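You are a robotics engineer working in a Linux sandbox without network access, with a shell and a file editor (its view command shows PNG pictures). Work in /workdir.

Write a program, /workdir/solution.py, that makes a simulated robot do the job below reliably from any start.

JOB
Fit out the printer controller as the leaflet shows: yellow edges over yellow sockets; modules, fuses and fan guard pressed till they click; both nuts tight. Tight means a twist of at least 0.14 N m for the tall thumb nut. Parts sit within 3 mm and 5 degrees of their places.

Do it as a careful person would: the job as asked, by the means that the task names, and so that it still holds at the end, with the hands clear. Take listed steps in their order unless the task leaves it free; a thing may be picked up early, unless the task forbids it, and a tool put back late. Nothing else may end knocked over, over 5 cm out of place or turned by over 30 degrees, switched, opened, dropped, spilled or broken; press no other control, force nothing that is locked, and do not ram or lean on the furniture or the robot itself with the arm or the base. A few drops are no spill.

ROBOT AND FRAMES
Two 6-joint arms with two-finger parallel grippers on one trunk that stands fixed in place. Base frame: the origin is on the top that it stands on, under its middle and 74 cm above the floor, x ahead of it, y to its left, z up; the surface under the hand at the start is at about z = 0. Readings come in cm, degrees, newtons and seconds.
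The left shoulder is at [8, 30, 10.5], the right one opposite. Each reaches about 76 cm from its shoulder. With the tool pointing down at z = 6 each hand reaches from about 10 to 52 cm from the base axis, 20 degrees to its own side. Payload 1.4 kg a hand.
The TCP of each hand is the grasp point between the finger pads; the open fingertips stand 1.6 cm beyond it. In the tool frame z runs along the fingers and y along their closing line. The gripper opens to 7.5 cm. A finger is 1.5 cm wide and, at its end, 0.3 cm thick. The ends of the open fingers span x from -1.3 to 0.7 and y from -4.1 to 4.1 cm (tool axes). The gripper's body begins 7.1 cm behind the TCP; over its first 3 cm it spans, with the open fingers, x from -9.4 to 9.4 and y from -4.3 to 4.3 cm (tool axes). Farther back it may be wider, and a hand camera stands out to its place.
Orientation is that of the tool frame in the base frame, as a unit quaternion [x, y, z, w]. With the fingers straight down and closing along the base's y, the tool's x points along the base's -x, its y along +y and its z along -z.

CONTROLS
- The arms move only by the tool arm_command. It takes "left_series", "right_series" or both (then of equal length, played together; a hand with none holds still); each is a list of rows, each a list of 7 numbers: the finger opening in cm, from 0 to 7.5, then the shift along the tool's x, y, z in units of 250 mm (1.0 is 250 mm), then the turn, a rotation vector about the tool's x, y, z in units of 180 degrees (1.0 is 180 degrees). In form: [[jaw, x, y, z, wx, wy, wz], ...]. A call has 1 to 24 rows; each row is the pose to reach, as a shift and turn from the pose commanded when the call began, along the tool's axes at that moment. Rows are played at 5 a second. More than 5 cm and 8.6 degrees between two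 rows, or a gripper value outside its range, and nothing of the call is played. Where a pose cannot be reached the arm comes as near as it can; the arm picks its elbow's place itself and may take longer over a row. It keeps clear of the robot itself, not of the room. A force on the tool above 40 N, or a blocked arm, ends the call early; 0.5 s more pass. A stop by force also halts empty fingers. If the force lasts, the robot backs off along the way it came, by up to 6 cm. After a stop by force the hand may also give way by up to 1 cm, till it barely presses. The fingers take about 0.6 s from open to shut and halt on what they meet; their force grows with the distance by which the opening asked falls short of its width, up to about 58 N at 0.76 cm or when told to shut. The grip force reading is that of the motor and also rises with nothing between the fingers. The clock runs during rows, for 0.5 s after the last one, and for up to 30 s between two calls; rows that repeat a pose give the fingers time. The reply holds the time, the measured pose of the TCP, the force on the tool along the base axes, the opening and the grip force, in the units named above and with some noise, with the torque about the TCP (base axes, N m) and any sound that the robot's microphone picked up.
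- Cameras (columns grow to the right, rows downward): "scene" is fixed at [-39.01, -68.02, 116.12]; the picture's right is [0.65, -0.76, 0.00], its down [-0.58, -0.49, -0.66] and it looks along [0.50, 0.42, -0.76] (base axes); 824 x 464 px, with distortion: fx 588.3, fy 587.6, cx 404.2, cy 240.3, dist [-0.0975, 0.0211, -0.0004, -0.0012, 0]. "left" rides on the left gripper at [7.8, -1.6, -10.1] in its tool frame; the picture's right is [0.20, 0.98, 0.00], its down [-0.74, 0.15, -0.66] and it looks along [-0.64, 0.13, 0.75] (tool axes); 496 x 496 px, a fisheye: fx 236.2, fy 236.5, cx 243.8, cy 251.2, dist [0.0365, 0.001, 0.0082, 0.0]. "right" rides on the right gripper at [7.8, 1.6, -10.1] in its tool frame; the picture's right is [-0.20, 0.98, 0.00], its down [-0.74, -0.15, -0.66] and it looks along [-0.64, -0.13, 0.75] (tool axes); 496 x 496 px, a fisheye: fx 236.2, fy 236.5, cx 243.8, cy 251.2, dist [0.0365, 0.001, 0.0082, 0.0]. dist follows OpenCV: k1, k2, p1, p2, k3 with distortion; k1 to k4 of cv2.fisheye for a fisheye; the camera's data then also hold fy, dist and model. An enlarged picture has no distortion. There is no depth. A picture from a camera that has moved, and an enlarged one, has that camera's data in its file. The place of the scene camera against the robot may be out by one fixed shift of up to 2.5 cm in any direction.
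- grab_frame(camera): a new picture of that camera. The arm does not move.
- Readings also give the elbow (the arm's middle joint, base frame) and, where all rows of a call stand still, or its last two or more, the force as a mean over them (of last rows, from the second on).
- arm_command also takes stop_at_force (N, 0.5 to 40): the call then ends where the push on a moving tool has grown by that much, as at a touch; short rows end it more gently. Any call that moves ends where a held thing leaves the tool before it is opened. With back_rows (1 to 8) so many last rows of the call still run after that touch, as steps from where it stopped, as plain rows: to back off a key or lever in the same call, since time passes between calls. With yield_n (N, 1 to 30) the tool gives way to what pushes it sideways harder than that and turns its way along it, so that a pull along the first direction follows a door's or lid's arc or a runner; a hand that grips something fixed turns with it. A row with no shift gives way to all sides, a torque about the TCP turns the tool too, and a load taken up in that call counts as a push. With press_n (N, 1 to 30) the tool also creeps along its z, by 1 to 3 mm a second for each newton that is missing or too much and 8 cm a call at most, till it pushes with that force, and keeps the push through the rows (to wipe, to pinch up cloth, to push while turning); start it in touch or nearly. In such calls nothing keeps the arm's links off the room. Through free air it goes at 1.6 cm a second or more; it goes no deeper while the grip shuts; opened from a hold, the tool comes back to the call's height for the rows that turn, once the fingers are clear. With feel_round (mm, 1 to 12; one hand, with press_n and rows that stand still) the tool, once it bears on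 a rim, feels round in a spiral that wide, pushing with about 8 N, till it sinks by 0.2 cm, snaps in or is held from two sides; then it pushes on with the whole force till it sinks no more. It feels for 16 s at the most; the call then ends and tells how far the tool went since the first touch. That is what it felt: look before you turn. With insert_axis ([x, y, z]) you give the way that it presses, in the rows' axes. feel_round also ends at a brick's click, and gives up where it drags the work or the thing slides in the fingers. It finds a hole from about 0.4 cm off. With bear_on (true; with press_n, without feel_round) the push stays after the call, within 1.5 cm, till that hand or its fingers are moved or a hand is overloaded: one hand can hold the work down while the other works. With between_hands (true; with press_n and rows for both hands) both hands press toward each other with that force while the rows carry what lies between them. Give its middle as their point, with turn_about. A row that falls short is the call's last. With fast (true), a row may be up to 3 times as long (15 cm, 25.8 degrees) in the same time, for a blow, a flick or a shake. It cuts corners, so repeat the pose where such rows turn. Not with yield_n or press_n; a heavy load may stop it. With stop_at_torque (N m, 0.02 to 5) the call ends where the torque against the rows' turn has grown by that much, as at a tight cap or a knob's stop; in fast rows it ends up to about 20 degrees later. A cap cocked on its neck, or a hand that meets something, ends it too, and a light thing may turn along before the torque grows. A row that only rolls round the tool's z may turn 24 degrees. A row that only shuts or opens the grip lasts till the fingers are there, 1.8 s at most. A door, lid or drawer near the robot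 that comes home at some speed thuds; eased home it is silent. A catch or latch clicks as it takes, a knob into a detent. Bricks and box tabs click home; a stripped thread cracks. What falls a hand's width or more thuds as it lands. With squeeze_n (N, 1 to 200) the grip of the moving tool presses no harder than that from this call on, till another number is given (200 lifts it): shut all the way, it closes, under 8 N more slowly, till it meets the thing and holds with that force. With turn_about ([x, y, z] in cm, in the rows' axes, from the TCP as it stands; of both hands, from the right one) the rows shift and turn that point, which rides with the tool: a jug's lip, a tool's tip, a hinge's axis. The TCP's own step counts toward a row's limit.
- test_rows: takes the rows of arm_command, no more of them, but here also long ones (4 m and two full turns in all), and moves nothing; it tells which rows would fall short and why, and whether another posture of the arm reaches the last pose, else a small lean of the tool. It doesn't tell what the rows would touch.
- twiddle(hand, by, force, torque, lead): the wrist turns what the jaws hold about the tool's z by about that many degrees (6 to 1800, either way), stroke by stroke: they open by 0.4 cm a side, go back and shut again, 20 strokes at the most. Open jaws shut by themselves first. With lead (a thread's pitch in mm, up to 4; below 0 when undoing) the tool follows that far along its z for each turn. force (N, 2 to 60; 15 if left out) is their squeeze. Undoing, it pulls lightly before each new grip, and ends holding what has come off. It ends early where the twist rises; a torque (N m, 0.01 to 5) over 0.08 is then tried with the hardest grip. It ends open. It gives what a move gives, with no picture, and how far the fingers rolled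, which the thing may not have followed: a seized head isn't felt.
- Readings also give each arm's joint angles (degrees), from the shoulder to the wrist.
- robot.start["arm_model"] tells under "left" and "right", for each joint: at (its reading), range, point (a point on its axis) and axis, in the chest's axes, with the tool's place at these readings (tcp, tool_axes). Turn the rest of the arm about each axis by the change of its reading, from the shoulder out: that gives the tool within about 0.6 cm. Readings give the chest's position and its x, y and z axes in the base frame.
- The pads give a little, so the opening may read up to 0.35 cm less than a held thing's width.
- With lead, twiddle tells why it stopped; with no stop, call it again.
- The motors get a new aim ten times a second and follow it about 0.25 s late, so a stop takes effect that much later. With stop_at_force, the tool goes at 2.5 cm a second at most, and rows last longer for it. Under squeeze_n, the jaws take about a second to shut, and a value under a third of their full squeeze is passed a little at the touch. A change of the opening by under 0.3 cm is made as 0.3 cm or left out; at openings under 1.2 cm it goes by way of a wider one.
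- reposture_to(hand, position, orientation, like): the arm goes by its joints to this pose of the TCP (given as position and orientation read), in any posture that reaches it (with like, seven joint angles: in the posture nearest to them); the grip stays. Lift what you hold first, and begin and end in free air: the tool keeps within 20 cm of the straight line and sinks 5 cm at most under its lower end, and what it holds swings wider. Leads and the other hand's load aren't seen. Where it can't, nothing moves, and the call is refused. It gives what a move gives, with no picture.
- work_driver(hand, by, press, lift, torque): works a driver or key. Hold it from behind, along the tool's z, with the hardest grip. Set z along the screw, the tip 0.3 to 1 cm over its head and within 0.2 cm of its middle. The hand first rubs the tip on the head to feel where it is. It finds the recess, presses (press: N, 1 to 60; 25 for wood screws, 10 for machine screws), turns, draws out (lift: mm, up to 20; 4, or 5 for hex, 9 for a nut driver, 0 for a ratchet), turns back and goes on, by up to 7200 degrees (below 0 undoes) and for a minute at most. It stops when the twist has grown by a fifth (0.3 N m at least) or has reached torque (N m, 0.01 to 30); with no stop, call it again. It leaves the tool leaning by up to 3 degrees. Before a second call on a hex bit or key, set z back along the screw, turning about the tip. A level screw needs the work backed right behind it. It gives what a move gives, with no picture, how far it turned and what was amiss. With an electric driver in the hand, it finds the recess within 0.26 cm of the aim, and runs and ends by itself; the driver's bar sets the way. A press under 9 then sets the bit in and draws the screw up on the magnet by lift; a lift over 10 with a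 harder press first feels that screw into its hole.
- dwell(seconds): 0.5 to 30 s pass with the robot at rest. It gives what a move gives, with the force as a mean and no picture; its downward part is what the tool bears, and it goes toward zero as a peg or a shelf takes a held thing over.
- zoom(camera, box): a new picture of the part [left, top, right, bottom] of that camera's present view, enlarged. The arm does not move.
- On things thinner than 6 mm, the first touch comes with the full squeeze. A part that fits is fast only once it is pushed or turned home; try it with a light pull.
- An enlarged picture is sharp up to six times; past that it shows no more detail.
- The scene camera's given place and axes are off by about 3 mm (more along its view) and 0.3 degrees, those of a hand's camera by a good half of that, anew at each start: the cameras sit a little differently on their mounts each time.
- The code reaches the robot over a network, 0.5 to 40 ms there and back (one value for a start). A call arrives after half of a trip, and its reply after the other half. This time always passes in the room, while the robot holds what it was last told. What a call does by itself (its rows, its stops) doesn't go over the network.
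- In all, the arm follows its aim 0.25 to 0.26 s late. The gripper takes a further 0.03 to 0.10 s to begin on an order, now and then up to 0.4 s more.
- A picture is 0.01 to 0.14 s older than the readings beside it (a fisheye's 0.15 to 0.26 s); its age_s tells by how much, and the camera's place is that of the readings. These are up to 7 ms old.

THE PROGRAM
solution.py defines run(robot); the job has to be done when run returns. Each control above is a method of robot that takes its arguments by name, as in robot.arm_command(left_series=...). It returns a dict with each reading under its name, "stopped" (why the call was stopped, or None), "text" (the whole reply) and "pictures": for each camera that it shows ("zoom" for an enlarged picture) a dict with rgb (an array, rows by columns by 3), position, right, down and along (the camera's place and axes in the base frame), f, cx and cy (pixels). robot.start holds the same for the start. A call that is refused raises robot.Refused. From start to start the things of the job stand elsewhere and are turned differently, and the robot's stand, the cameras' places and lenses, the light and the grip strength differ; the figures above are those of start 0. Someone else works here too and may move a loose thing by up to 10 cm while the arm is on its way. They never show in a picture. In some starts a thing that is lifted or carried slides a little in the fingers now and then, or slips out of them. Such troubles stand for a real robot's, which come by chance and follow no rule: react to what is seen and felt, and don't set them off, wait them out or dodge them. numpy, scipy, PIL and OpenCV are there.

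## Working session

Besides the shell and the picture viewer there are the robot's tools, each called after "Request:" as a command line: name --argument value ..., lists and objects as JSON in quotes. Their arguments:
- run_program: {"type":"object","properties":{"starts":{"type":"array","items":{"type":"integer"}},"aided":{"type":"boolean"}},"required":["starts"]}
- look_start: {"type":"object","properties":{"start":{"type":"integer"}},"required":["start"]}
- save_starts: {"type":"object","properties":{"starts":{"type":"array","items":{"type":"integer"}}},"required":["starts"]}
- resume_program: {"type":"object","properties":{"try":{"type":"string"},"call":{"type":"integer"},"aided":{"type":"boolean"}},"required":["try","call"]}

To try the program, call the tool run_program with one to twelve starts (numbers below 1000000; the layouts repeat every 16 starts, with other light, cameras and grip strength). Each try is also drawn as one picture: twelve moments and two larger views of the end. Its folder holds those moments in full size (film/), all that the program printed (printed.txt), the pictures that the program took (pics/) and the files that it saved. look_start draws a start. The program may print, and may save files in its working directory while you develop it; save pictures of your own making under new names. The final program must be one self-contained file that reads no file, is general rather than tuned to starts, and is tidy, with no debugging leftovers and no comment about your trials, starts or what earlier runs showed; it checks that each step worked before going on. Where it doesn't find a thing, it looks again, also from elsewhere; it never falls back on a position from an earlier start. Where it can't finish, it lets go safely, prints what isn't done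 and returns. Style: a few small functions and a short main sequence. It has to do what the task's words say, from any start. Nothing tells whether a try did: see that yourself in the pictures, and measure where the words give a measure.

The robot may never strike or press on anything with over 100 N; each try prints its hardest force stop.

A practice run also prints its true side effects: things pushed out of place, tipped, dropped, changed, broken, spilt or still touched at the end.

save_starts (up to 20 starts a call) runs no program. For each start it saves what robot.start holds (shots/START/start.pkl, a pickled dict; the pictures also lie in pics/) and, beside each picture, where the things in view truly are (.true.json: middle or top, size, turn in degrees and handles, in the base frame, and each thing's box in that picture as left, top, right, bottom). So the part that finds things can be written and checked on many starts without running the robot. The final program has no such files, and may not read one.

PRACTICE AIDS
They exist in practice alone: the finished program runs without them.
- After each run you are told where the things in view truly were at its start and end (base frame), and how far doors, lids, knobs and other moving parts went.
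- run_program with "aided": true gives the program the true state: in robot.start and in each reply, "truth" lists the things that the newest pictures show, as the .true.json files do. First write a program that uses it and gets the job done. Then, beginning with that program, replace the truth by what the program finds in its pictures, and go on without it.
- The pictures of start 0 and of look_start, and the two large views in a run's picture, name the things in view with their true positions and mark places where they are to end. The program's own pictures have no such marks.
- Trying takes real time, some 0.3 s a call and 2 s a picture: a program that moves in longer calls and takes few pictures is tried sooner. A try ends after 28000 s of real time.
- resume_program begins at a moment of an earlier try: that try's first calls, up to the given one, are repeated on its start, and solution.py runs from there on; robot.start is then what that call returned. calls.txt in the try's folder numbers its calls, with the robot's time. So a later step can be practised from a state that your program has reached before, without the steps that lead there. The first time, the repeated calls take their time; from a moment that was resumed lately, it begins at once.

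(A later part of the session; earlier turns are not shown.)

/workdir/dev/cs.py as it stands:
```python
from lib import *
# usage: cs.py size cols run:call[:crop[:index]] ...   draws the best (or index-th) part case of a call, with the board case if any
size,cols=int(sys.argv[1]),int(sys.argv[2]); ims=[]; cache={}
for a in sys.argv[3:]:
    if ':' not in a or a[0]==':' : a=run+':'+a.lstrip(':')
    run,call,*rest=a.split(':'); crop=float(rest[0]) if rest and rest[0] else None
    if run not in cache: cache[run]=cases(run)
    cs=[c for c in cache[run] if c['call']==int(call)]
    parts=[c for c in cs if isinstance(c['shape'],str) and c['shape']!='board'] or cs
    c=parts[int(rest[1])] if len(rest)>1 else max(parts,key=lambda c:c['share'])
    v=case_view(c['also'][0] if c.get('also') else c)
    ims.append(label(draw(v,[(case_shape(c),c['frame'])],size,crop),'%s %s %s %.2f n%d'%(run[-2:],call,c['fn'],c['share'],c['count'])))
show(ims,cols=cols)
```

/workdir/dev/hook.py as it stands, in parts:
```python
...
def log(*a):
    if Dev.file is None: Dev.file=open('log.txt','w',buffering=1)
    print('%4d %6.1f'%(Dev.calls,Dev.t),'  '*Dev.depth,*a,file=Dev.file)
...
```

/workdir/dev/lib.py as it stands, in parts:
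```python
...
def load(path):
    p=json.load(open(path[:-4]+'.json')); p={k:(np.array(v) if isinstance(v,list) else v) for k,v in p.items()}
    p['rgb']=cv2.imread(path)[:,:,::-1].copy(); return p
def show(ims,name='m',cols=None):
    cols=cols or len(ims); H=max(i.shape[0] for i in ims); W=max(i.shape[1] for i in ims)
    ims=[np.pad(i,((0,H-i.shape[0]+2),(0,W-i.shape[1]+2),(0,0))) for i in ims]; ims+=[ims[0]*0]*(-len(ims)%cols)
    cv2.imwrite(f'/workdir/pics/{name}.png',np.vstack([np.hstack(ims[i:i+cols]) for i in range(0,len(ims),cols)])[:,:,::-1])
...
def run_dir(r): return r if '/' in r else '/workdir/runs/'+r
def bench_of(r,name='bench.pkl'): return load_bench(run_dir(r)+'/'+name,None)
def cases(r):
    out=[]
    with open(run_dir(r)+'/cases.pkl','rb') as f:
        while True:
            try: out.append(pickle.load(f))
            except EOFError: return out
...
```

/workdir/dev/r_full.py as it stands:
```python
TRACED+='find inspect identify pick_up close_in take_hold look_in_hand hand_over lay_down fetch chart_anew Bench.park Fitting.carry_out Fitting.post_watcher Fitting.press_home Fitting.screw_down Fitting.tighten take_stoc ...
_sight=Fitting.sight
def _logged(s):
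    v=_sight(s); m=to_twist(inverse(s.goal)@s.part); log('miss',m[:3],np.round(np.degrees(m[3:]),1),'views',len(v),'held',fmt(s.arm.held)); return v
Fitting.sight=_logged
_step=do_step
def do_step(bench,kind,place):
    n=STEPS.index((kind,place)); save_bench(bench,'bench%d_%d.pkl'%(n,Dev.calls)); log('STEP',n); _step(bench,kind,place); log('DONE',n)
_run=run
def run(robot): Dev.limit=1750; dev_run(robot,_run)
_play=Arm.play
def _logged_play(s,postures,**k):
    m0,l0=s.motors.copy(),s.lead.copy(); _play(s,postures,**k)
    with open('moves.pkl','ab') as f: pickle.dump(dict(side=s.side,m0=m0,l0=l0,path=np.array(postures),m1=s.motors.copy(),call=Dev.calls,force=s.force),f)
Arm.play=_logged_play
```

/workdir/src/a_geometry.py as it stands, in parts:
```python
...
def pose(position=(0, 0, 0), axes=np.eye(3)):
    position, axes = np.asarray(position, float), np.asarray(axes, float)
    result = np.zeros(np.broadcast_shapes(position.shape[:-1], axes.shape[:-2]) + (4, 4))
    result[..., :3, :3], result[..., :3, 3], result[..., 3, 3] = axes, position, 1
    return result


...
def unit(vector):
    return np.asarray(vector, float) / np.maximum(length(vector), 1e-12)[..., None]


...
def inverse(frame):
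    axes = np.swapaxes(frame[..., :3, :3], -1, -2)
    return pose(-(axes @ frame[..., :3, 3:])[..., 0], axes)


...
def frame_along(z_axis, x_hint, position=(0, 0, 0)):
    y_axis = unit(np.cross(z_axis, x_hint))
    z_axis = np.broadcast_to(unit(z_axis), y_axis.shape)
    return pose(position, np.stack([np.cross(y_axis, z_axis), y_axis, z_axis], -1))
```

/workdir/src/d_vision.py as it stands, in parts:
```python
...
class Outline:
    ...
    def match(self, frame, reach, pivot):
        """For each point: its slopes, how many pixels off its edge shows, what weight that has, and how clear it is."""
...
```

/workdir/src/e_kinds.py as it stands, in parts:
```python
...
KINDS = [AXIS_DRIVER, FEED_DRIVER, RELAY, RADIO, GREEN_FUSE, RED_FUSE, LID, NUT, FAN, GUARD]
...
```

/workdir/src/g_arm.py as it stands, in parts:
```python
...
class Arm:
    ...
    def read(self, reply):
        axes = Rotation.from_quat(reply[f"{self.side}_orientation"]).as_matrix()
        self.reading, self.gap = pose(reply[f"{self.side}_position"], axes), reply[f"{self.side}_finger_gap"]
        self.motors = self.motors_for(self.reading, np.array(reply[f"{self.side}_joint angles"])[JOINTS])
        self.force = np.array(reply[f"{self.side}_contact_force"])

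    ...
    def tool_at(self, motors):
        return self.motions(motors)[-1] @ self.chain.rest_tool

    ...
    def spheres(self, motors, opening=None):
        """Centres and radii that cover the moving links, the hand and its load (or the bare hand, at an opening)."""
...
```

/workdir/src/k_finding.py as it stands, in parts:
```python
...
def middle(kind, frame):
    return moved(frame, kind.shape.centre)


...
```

View /workdir/pics/m.png

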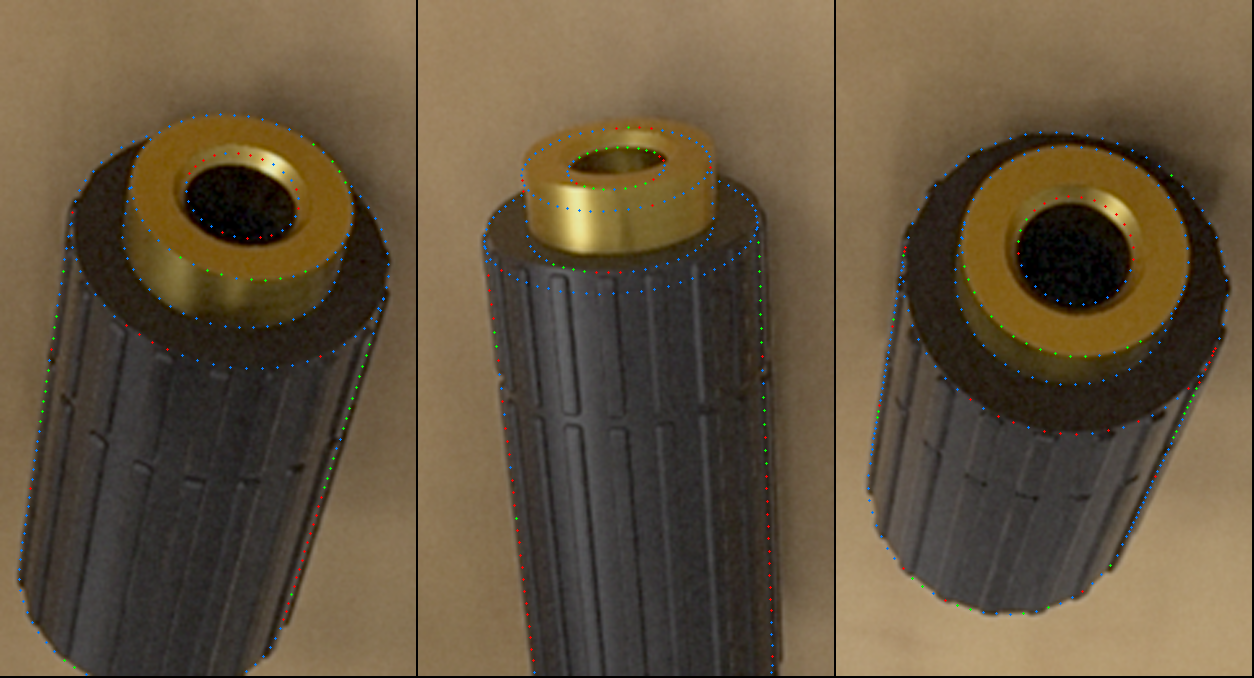

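```bash
cd /workdir/dev; python - <<'EOF'
s=open('cs.py').read()
s=s.replace("    cs=[c for c in cache[run] if c['call']==int(call)]\n","    call=str(max(c['call'] for c in cache[run] if c['call']<=int(call))); cs=[c for c in cache[run] if c['call']==int(call)]\n")
open('cs.py','w').write(s)
EOF
python cs.py 250 5 025_start27:782 :786 :800 :814 :831 025_start20:916 :920 :934 025_start31:545 025_start25:1020 && echo ok
```

```text
ok
```

View /workdir/pics/m.png

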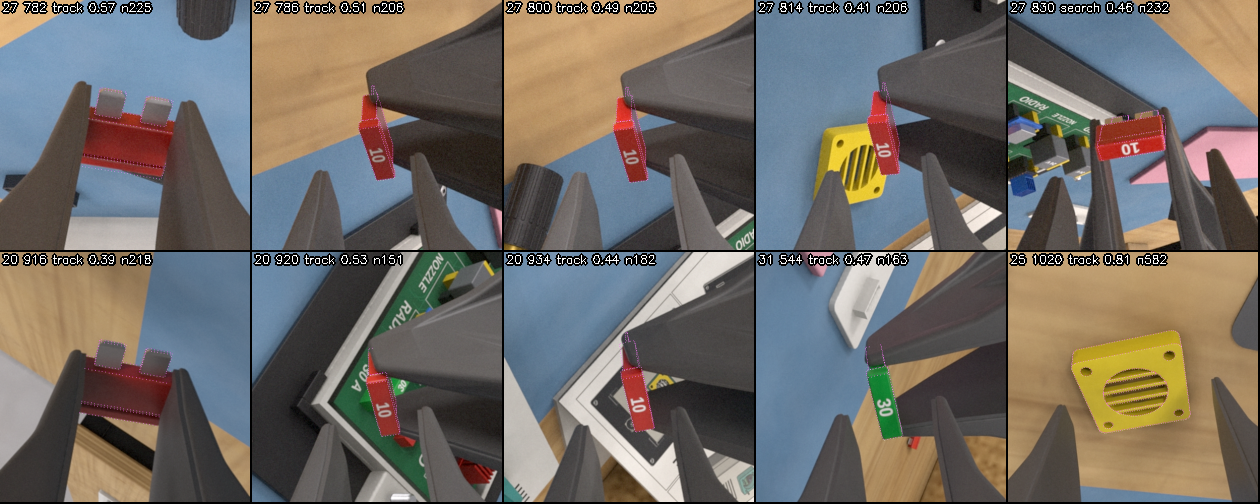

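```bash
cd /workdir/dev; export OMP_NUM_THREADS=1; grep -n "moves" hook.py r_full.py | head -3; cat > ho.py <<'EOF'
from lib import *
import re
num=lambda s:np.array([float(x) for x in re.findall(r'-?\d*\.\d+',s)])
rows=[]
for r in sorted(glob.glob('/workdir/runs/%s_*'%sys.argv[1])):
    C={}
    for c in cases(r): C.setdefault(c['call'],[]).append(c)
    b=bench_of(r,os.path.basename(glob.glob(r+'/bench0_*')[0])); mounts={a.side[0]:a.mount for a in b.arms}
    L=[(int(m[1]),m[2]) for l in open(r+'/log.txt') if (m:=re.match(r'\s*(\d+)\s+[\d.]+\s+(.*)',l))]
    ho=False; cur=None; p={}
    for call,t in L:
        if m:=re.match(r'\. arm (\w) .* gap ([\d.]+) grip (\d+) p (\[.*?\])',t):
            p[m[1]]=num(m[4])
            if cur and m[1]==cur['side'] and 'jaw 0.00' in t and 'grip' not in cur and 'seen' in cur: cur['grip']=p[m[1]]; cur['gap']=float(m[2])
        if t.startswith('hand_over'): ho=True
        if t.startswith(('inspect','lay_down')): ho=False; cur=None
        if t.startswith('take_hold') and ho:
            n=num(t); side=t.split()[1][0]; k=next(k for k in KINDS if ' '+k.name+' [' in t)
            cur=dict(run=r[-2:],call=call,side=side,kind=k,giver=middle(k,frame_along(n[3:6],n[6:9],n[:3])),width=n[-1]); ho=False
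        elif cur and t.startswith('~') and 'grip' not in cur and call in C:
            c=max(C[call],key=lambda c:c['share']); cur['seen']=c; cur['p']=p[cur['side']]
        elif cur and 'grip' in cur and t.startswith('miss') and 'views 2' in t:
            n=num(t.split('held')[1]); k=cur['kind']; c=cur['seen']
            tool=pose(cur['grip']-cur['p'])@c['camera']@inverse(mounts[cur['side']]); true=middle(k,tool@frame_along(n[3:6],n[6:9],n[:3]))
            s=middle(k,c['frame']); ray=unit(s-c['camera'][:3,3]); ray2=ray-tool[:3,1]*(ray@tool[:3,1])
            rows.append((k.name,cur['run'],cur['call'],c['share'],c['count'],(s-true)@ray,(cur['giver']-true)@ray)); cur=None
        elif cur and 'SETBACK' in t:
            if 'seen' in cur and 'meet' in t:
                c=cur['seen']; s=middle(cur['kind'],c['frame']); print('missed',cur['run'],cur['call'],cur['width'],'share %.2f taker-giver %.2f'%(c['share'],(s-cur['giver'])@unit(s-c['camera'][:3,3])))
            cur=None
for k in KINDS:
    R=np.array([r[3:] for r in rows if r[0]==k.name])
    if len(R): print(k.name,len(R),'taker err mean %.2f sd %.2f max %.2f | giver err mean %.2f sd %.2f max %.2f'%(R[:,2].mean(),R[:,2].std(),abs(R[:,2]).max(),R[:,3].mean(),R[:,3].std(),abs(R[:,3]).max()))
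R=np.array([r[3:] for r in rows])
for w in (0,.3,.5,.7,.85,1): print(w,np.sqrt(np.mean((w*R[:,2]+(1-w)*R[:,3])**2)).round(2),end='; ')
print('now',np.sqrt(np.mean((R[:,3]+np.clip(.5*(R[:,2]-R[:,3]),-.2,.2))**2)).round(2))
print([(r[0][:5],r[1],r[2],round(r[3],2),r[4],round(r[5],2),round(r[6],2)) for r in rows if abs(r[5])>.45])
EOF
python ho.py 025 | sed 's/np.float64//g'
```

```text
r_full.py:14:    with open('moves.pkl','ab') as f: pickle.dump(dict(side=s.side,m0=m0,l0=l0,path=np.array(postures),m1=s.motors.copy(),call=Dev.calls,force=s.force),f)Traceback (most recent call last):
  File "/workdir/dev/ho.py", line 24, in <module>
    tool=pose(cur['grip']-cur['p'])@c['camera']@inverse(mounts[cur['side']]); true=middle(k,tool@frame_along(n[3:6],n[6:9],n[:3]))
              ~~~~~~~~~~~^~~~~~~~~
ValueError: operands could not be broadcast together with shapes (2,) (3,) 
```

```bash
cd /workdir/dev; export OMP_NUM_THREADS=1; sed -i "s/r'-?\\\\d\*\\\\.\\\\d+'/r'-?\\\\d+\\\\.\\\\d*'/" ho.py; grep -n "^num" ho.py; python ho.py 025 | sed 's/np.float64//g'
```

```text
3:num=lambda s:np.array([float(x) for x in re.findall(r'-?\d+\.\d*',s)])
missed 20 917 0.5 share 0.53 taker-giver -0.00
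missed 20 931 0.5 share 0.44 taker-giver -0.06
missed 20 945 0.5 share 0.49 taker-giver 0.02
missed 20 970 1.9 share 0.59 taker-giver 0.79
missed 23 762 0.5 share 0.60 taker-giver 0.81
missed 27 783 0.5 share 0.51 taker-giver 0.90
missed 27 797 0.5 share 0.49 taker-giver 0.84
missed 27 811 0.5 share 0.41 taker-giver 1.15
missed 27 825 1.9 share 0.46 taker-giver 2.77
missed 27 841 0.5 share 0.52 taker-giver 1.30
missed 27 855 0.5 share 0.42 taker-giver 0.64
missed 27 869 1.9 share 0.67 taker-giver 1.35
missed 27 885 1.9 share 0.41 taker-giver 1.84
missed 27 901 1.9 share 0.51 taker-giver 1.60
missed 27 917 1.9 share 0.59 taker-giver 1.33
axis driver 33 taker err mean -0.11 sd 0.16 max 0.52 | giver err mean -0.12 sd 0.26 max 0.86
feed driver 10 taker err mean -0.15 sd 0.09 max 0.32 | giver err mean -0.01 sd 0.19 max 0.40
relay 17 taker err mean 0.03 sd 0.26 max 0.69 | giver err mean -0.15 sd 0.17 max 0.49
green fuse 9 taker err mean -0.05 sd 0.55 max 0.79 | giver err mean -0.23 sd 0.29 max 0.63
red fuse 7 taker err mean -0.14 sd 0.47 max 0.84 | giver err mean -0.25 sd 0.17 max 0.64
thumb nut 12 taker err mean -0.15 sd 0.16 max 0.46 | giver err mean -0.10 sd 0.22 max 0.44
0 0.27; 0.3 0.25; 0.5 0.24; 0.7 0.26; 0.85 0.27; 1 0.3; now 0.24
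[('green', '17', 540, (0.49), 175, (0.74), (0.07)), ('red f', '17', 590, (0.53), 168, (-0.6), (-0.12)), ('thumb', '17', 902, (0.63), 169, (-0.46), (-0.44)), ('green', '20', 831, (0.48), 194, (0.65), (0.25)), ('red f', '23', 776, (0.51), 199, (-0.84), (-0.64)), ('green', '25', 495, (0.49), 141, (-0.7), (-0.32)), ('red f', '25', 553, (0.6), 169, (0.73), (-0.14)), ('axis ', '26', 72, (0.53), 478, (-0.52), (-0.61)), ('green', '26', 605, (0.56), 173, (-0.63), (-0.49)), ('axis ', '27', 303, (0.46), 600, (-0.5), (-0.63)), ('green', '31', 541, (0.56), 119, (-0.79), (0.05)), ('relay', '35', 444, (0.61), 170, (-0.69), (-0.34))]
```

```bash
cd /workdir; f() { dev/lg $1 $2 $3 'miss|press_n|SETB|heard' 150 | sed 's/press_n/pn/; s/the .* tool went since the first touch//; s/ j.00 g[0-9.]* f[0-9]*//; s/ held \[\([^z]*\) z(.*/ h[\1/' | cut -c1-105; echo; }; f 025_start23 425 470 | head -24; f 025_start26 315 420 | tail -22;  f 025_start20 1090 1110
```

```text
434 miss [.17 .12 2.37] [1. .5 .8] v2 h[.19 .01 2.80
439 miss [.08 .22 .9] [1.9 -.4 .3] v2 h[.17 -.01 2.76
442 miss [.04 0. .89] [-2.1 .1 -.3] v2 h[.21 -.01 2.78
447 miss [.1 .13 .9] [.2 -.1 .5] v2 h[.19 -.01 2.79
452 miss [-.04 .02 .88] [-.4 .9 .3] v2 h[.21 .01 2.79
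453 l 6 pn 4 p [31.19 16.35 4.57] F [0 2 5]
455 miss [-.29 .14 .63] [1.4 .1 .6] v2 h[.17 -.00 2.77
458 miss [-.09 -.02 1.29] [-.2 .8 .2] v2 h[.20 -.00 2.78
463 miss [-.05 .11 .93] [-.1 .3 .4] v2 h[.20 .01 2.79
467 miss [-.02 .07 .88] [.1 0. 0.] v2 h[.20 .01 2.79
468 l 6 pn 4 p [31.19 16.52 4.55] F [-2 0 6]
470 miss [-.3 .17 .61] [-.1 .2 .2] v2 h[.21 .01 2.80

347 miss [-.08 -.1 1.02] [-.1 -.2 0.] v2 h[-.33 .04 3.25
348 r 6 pn 4 p [29.3 17.43 5.6] F [-2 0 9]
350 miss [-.13 -.33 .03] [-1.2 -2.7 .3] v2 h[-.30 .05 3.28
353 miss [-.07 -.06 .98] [-2.3 -2.1 .5] v2 h[-.34 .11 3.28
358 miss [-.15 .04 1.17] [1.3 .5 -.5] v2 h[-.33 .07 3.27
363 miss [.08 -.28 .63] [.2 1.1 -.2] v2 h[-.33 .04 3.24
368 miss [-.2 -.47 .53] [-1.1 .4 .2] v2 h[-.33 .03 3.26
373 miss [-.12 -.07 1.12] [.1 -.1 .1] v2 h[-.34 .03 3.26
378 miss [-.11 -.11 .85] [-2. -1.4 .4] v2 h[-.34 .10 3.30
379 r 6 pn 4 p [29.5 17.7 6.18] F [-1 -1 4]
381 miss [.04 -.02 .52] [-.1 -.8 .2] v2 h[-.33 .03 3.26
382 r 6 pn 15, feel_round 2 p [29.62 17.64 5.94] F [-5 -1 10]  [.01, .02, -.12]
383 r 6 pn 16 p [29.61 17.63 5.84] F [-6 1 15]
384 r 6 pn 28 p [29.57 17.55 4.97] F [-10 -4 27] heard snap
385 r 8 pn 1 p [29.63 17.69 5.6] F [-2 0 5]
387 miss [.05 -.01 -.06] [-.5 -1.9 .3] v2 h[-.32 .02 3.30
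391 miss [.03 -.03 .15] [-7.7 -.2 .7] v2 h[-.44 .23 5.21
391 SETBACK it hasnt stayed in its place
406 l 7 p [31.13 14.9 8.01] F [0 -1 -1] heard pop
411 miss [-.19 .13 2.27] [-.4 .3 .6] v2 h[.03 .01 3.31
416 miss [-.01 -.15 .9] [-.7 -.6 -.1] v2 h[.01 .02 3.31

1092 miss [-.15 -.04 .89] [.2 4. 1.1] v2 h[.01 .13 2.95
1096 miss [-.01 -.05 .93] [-.8 1.6 .7] v2 h[.03 .19 2.96
1097 l 6 pn 4 p [32.65 -5.89 5.37] F [2 -2 3]
1099 miss [-.12 -.03 .53] [-1.3 2.6 .4] v2 h[.05 .20 2.96
1100 l 6 pn 15, feel_round 2 p [32.63 -5.89 4.77] F [-1 1 2]  [-.01, .0, -.6] | heard snap
1101 l 8 pn 1 p [32.63 -5.89 4.78] F [-1 1 2]
1103 miss [-.22 -.05 -.07] [-1.7 5.7 .7] v2 h[.07 .30 2.96
1107 miss [-.21 -.01 -.06] [-.8 6.6 -.4] v2 h[-.20 .54 5.48
1107 SETBACK it hasnt stayed in its place
```

```bash
cd /workdir; dev/lg 025_start24 961 971 '^\d+ (~ (track)|= ident|take_hold|SETB|[lr] )' 130; for a in "17 386 391" "23 250 256" "18 196 202" "20 66 71" "20 1108 1116"; do set -- $a; dev/lg 025_start$1 $2 $3 '^\d+ (~ (track|search|fit) (drv|relay|red)|= ident|SETB)' 100 | tail -6; echo; done; dev/lg 025_start26 585 602 '^\d+ (take_hold|SETB|hand_o|[lr] )' 100; cd dev; python cs.py 200 6 025_start17:389 :391 025_start23:254 :256 025_start18:200 :202 025_start20:57 :59 :69 :71 025_start23:535 :537
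```

```text
961 l 17 j3.32 g3.28 f0 p [13.96 6.86 12.06] F [-1 0 0]
963 = identify (nut, [10.94 6.19 1.13 z(-.11 -.99 -.03)])
964 l 15 j3.32 g3.28 f0 p [10.99 6.93 4.13] F [1 0 0]
964 take_hold left nut [10.94 6.19 1.13 z(-.11 -.99 -.03)] 1.92
965 ~ track nut <[10.76 6.08 1.34 z(-.13 -.99 .02)] .26>
966 l 6 j3.32 g3.28 f0 p [11.09 6.88 3.84] F [-1 -2 8]
967 ~ track nut <[10.85 6.17 1.37 z(-.13 -.99 .02)] .25>
968 l 6 j3.32 g3.28 f0 p [11.04 6.94 3.33] F [1 -1 11] stopped in row 3 (left hand) the force on the tool passed its limit at 49 N
968 SETBACK stopped in row 3 (left hand) the force on the tool passed its limit at 49 N (the readings are from after the stop) (ha
969 l 2 j3.32 g3.28 f0 p [11.08 6.95 3.31] F [1 -1 12]
970 l 7 j3.32 g3.28 f0 p [11.48 9.3 5.9] F [0 -3 -3]
970 SETBACK stopped in row 3 (left hand) the force on the tool passed its limit at 49 N (the readings are from after the stop) (ha
971 l 15 j3.32 g3.28 f0 p [11.47 9.3 5.92] F [0 0 -1]
387 ~ search drv <[20.33 1.92 3.49 z(.20 -.03 -.98)] .17>
387 = identify (relay, [19.66 3.05 .78 z(.12 -.99 .08)])
391 ~ track relay <[20.24 3.83 1.22 z(.14 -.99 .04)] .14>
391 ~ search relay <[20.52 2.01 .17 z(-.06 .04 1.00)] .34>
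391 ~ fit relay <[20.53 2.01 .14 z(-.07 .04 1.00)] .20>
391 SETBACK a part lies otherwise than it seemed

253 ~ search drv <[18.63 .65 .98 z(-.76 .64 -.16)] .55>
253 ~ search relay <[18.53 .87 1.80 z(-.71 .60 -.37)] .29>
253 = identify (drv, [18.63 .65 .98 z(-.76 .64 -.16)])
256 ~ track drv <[18.28 .95 .97 z(-.76 .63 -.16)] .49>
256 ~ fit drv <[18.28 .95 .97 z(-.76 .63 -.15)] .58>
256 SETBACK a part lies otherwise than it seemed

200 ~ track drv <[15.10 12.97 1.13 z(-.49 .86 -.17)] .41>
200 ~ fit drv <[15.19 12.92 1.13 z(-.48 .84 -.26)] .45>
202 ~ track drv <[15.12 12.96 1.12 z(-.49 .85 -.17)] .38>
202 ~ search drv <[15.18 12.96 1.06 z(-.50 .85 -.17)] .51>
202 ~ fit drv <[15.12 12.96 1.12 z(-.49 .85 -.17)] .39>
202 SETBACK a part lies otherwise than it seemed

69 ~ fit drv <[13.09 15.58 1.16 z(-.67 -.73 -.16)] .49>
71 ~ track drv <[13.22 15.78 1.26 z(-.63 -.67 -.39)] .43>
71 ~ track drv <[13.15 15.64 1.13 z(-.66 -.74 -.16)] .40>
71 ~ search drv <[13.14 15.68 1.09 z(-.66 -.74 -.16)] .50>
71 ~ fit drv <[13.17 15.61 1.15 z(-.66 -.73 -.16)] .38>
71 SETBACK a part lies otherwise than it seemed

1113 ~ track red fuse <[33.55 -5.33 3.43 z(-.99 -.01 .17)] .32>
1113 ~ search red fuse <[31.76 -5.49 1.70 z(.91 .00 .40)] .34>
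1115 ~ track red fuse <[33.71 -5.55 3.86 z(-.99 -.02 .11)] .29>
1115 ~ search red fuse <[32.71 -5.74 1.37 z(.14 -.06 .99)] .43>
1115 SETBACK a part lies otherwise than it seemed
1116 SETBACK a part lies otherwise than it seemed

585 l 2 j.00 g1.77 f51 p [55.85 40.59 2.07] F [-7 -1 6]
586 l 2 j.00 g1.77 f51 p [55.85 40.59 2.08] F [-7 -2 6]
587 l 7 j.00 g1.77 f51 p [56.24 40.63 4.56] F [-5 0 0]
588 hand_over left (-3.60, -5.60, 1.53)
589 l 13 j.00 g1.77 f51 p [43.57 17.48 24.38] F [3 0 2]
590 l 13 j.00 g1.77 f51 p [37.67 -4.65 12.95] F [-2 2 -1]
592 l 11 j.00 g1.77 f51 p [31.53 -1.44 18.95] F [1 -1 -1]
593 SETBACK no clear way
594 l 2 j.00 g1.77 f51 p [31.53 -1.44 18.96] F [0 -2 0]
595 hand_over left (-3.60, -5.60, 1.53)
596 r 19 j3.30 g3.25 f0 p [26.22 -40.97 23.86] F [0 0 1]
597 l 13 j.00 g1.77 f51 p [30.47 -23.71 12.34] F [-2 0 0]
599 l 11 j.00 g1.77 f52 p [26.63 -13.01 22.92] F [1 -3 1]
600 SETBACK no clear way
601 l 2 j.00 g1.77 f51 p [26.63 -13.01 22.92] F [1 -3 2]
602 hand_over left (-3.60, -5.60, 1.53)
```

View /workdir/pics/m.png

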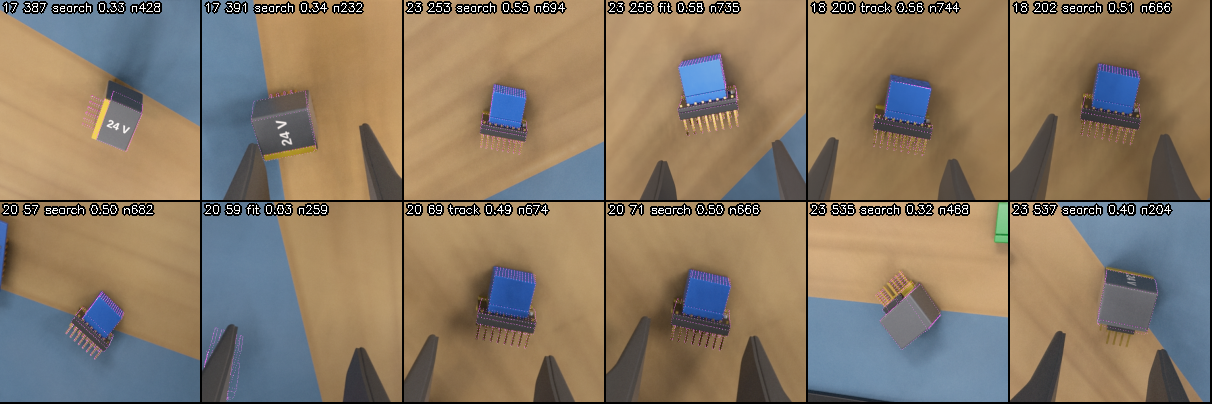

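```bash
cd /workdir/dev; export OMP_NUM_THREADS=1; python - <<'EOF'
from lib import *
def moves(r):
    out=[]
    with open(run_dir(r)+'/moves.pkl','rb') as f:
        while True:
            try: out.append(pickle.load(f))
            except EOFError: return out
b=bench_of('025_start24','bench10_938.pkl'); a=b.arms[0]
for m in moves('025_start24'):
    if m['call'] in (957,964,966):
        T=a.tool_at(m['m1']); print(m['call'],m['m1'].round(),T[:3,3],'z',T[:3,2],'x',T[:3,0],'aim',a.tool_at(m['path'][-1])[:3,3],'cam',(T@a.mount)[:3,3])
        c,r=a.spheres(m['m1'],3.3); lo=c[:,2]-r; k=np.argsort(np.where(r>0,lo,99))[:3]; print('   ',[(c[i].round(1).tolist(),r[i]) for i in k],lo[r==0].min())
ims=[cv2.resize(cv2.imread(f)[:,:,::-1],(330,330)) for c in (962,965,967) for f in glob.glob('/workdir/runs/025_start24/my/%d_*.png'%c)]
ims.append(cv2.resize(cv2.imread('/workdir/runs/025_start24/film/'+sorted(os.listdir('/workdir/runs/025_start24/film'))[-1])[170:330,180:400,::-1],None,fx=2,fy=2))
show(ims)
EOF
```

```text
957 [ 71. -26. 147.  26.  74. -26.] [11.04  6.95  4.1 ] z [-0.1  -0.58 -0.81] x [ 0.13  0.8  -0.58] aim [11.1   6.78  4.46] cam [11.48 19.36  7.74]
    [([11.5, 19.2, 7.8], np.float64(2.3)), ([6.6, 28.5, 10.4], np.float64(4.5)), ([11.9, 21.2, 8.8], np.float64(2.3))] 2.4571751433549487
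964 [ 72. -32. 152.  22.  76. -20.] [10.64  7.19  4.15] z [-0.06 -0.64 -0.76] x [ 0.06  0.76 -0.64] aim [10.7   7.24  4.25] cam [10.07 19.83  6.84]
    [([10.1, 19.7, 6.9], np.float64(2.3)), ([10.3, 21.8, 7.7], np.float64(2.3)), ([6.6, 28.5, 10.4], np.float64(4.5))] 2.543887245156629
966 [ 71. -32. 153.  21.  76. -20.] [10.75  7.14  3.86] z [-0.05 -0.65 -0.76] x [ 0.07  0.76 -0.65] aim [10.56  5.74  3.2 ] cam [10.2  19.81  6.42]
    [([10.2, 19.7, 6.4], np.float64(2.3)), ([10.4, 21.7, 7.3], np.float64(2.3)), ([6.6, 28.5, 10.4], np.float64(4.5))] 2.2609131296563705
```

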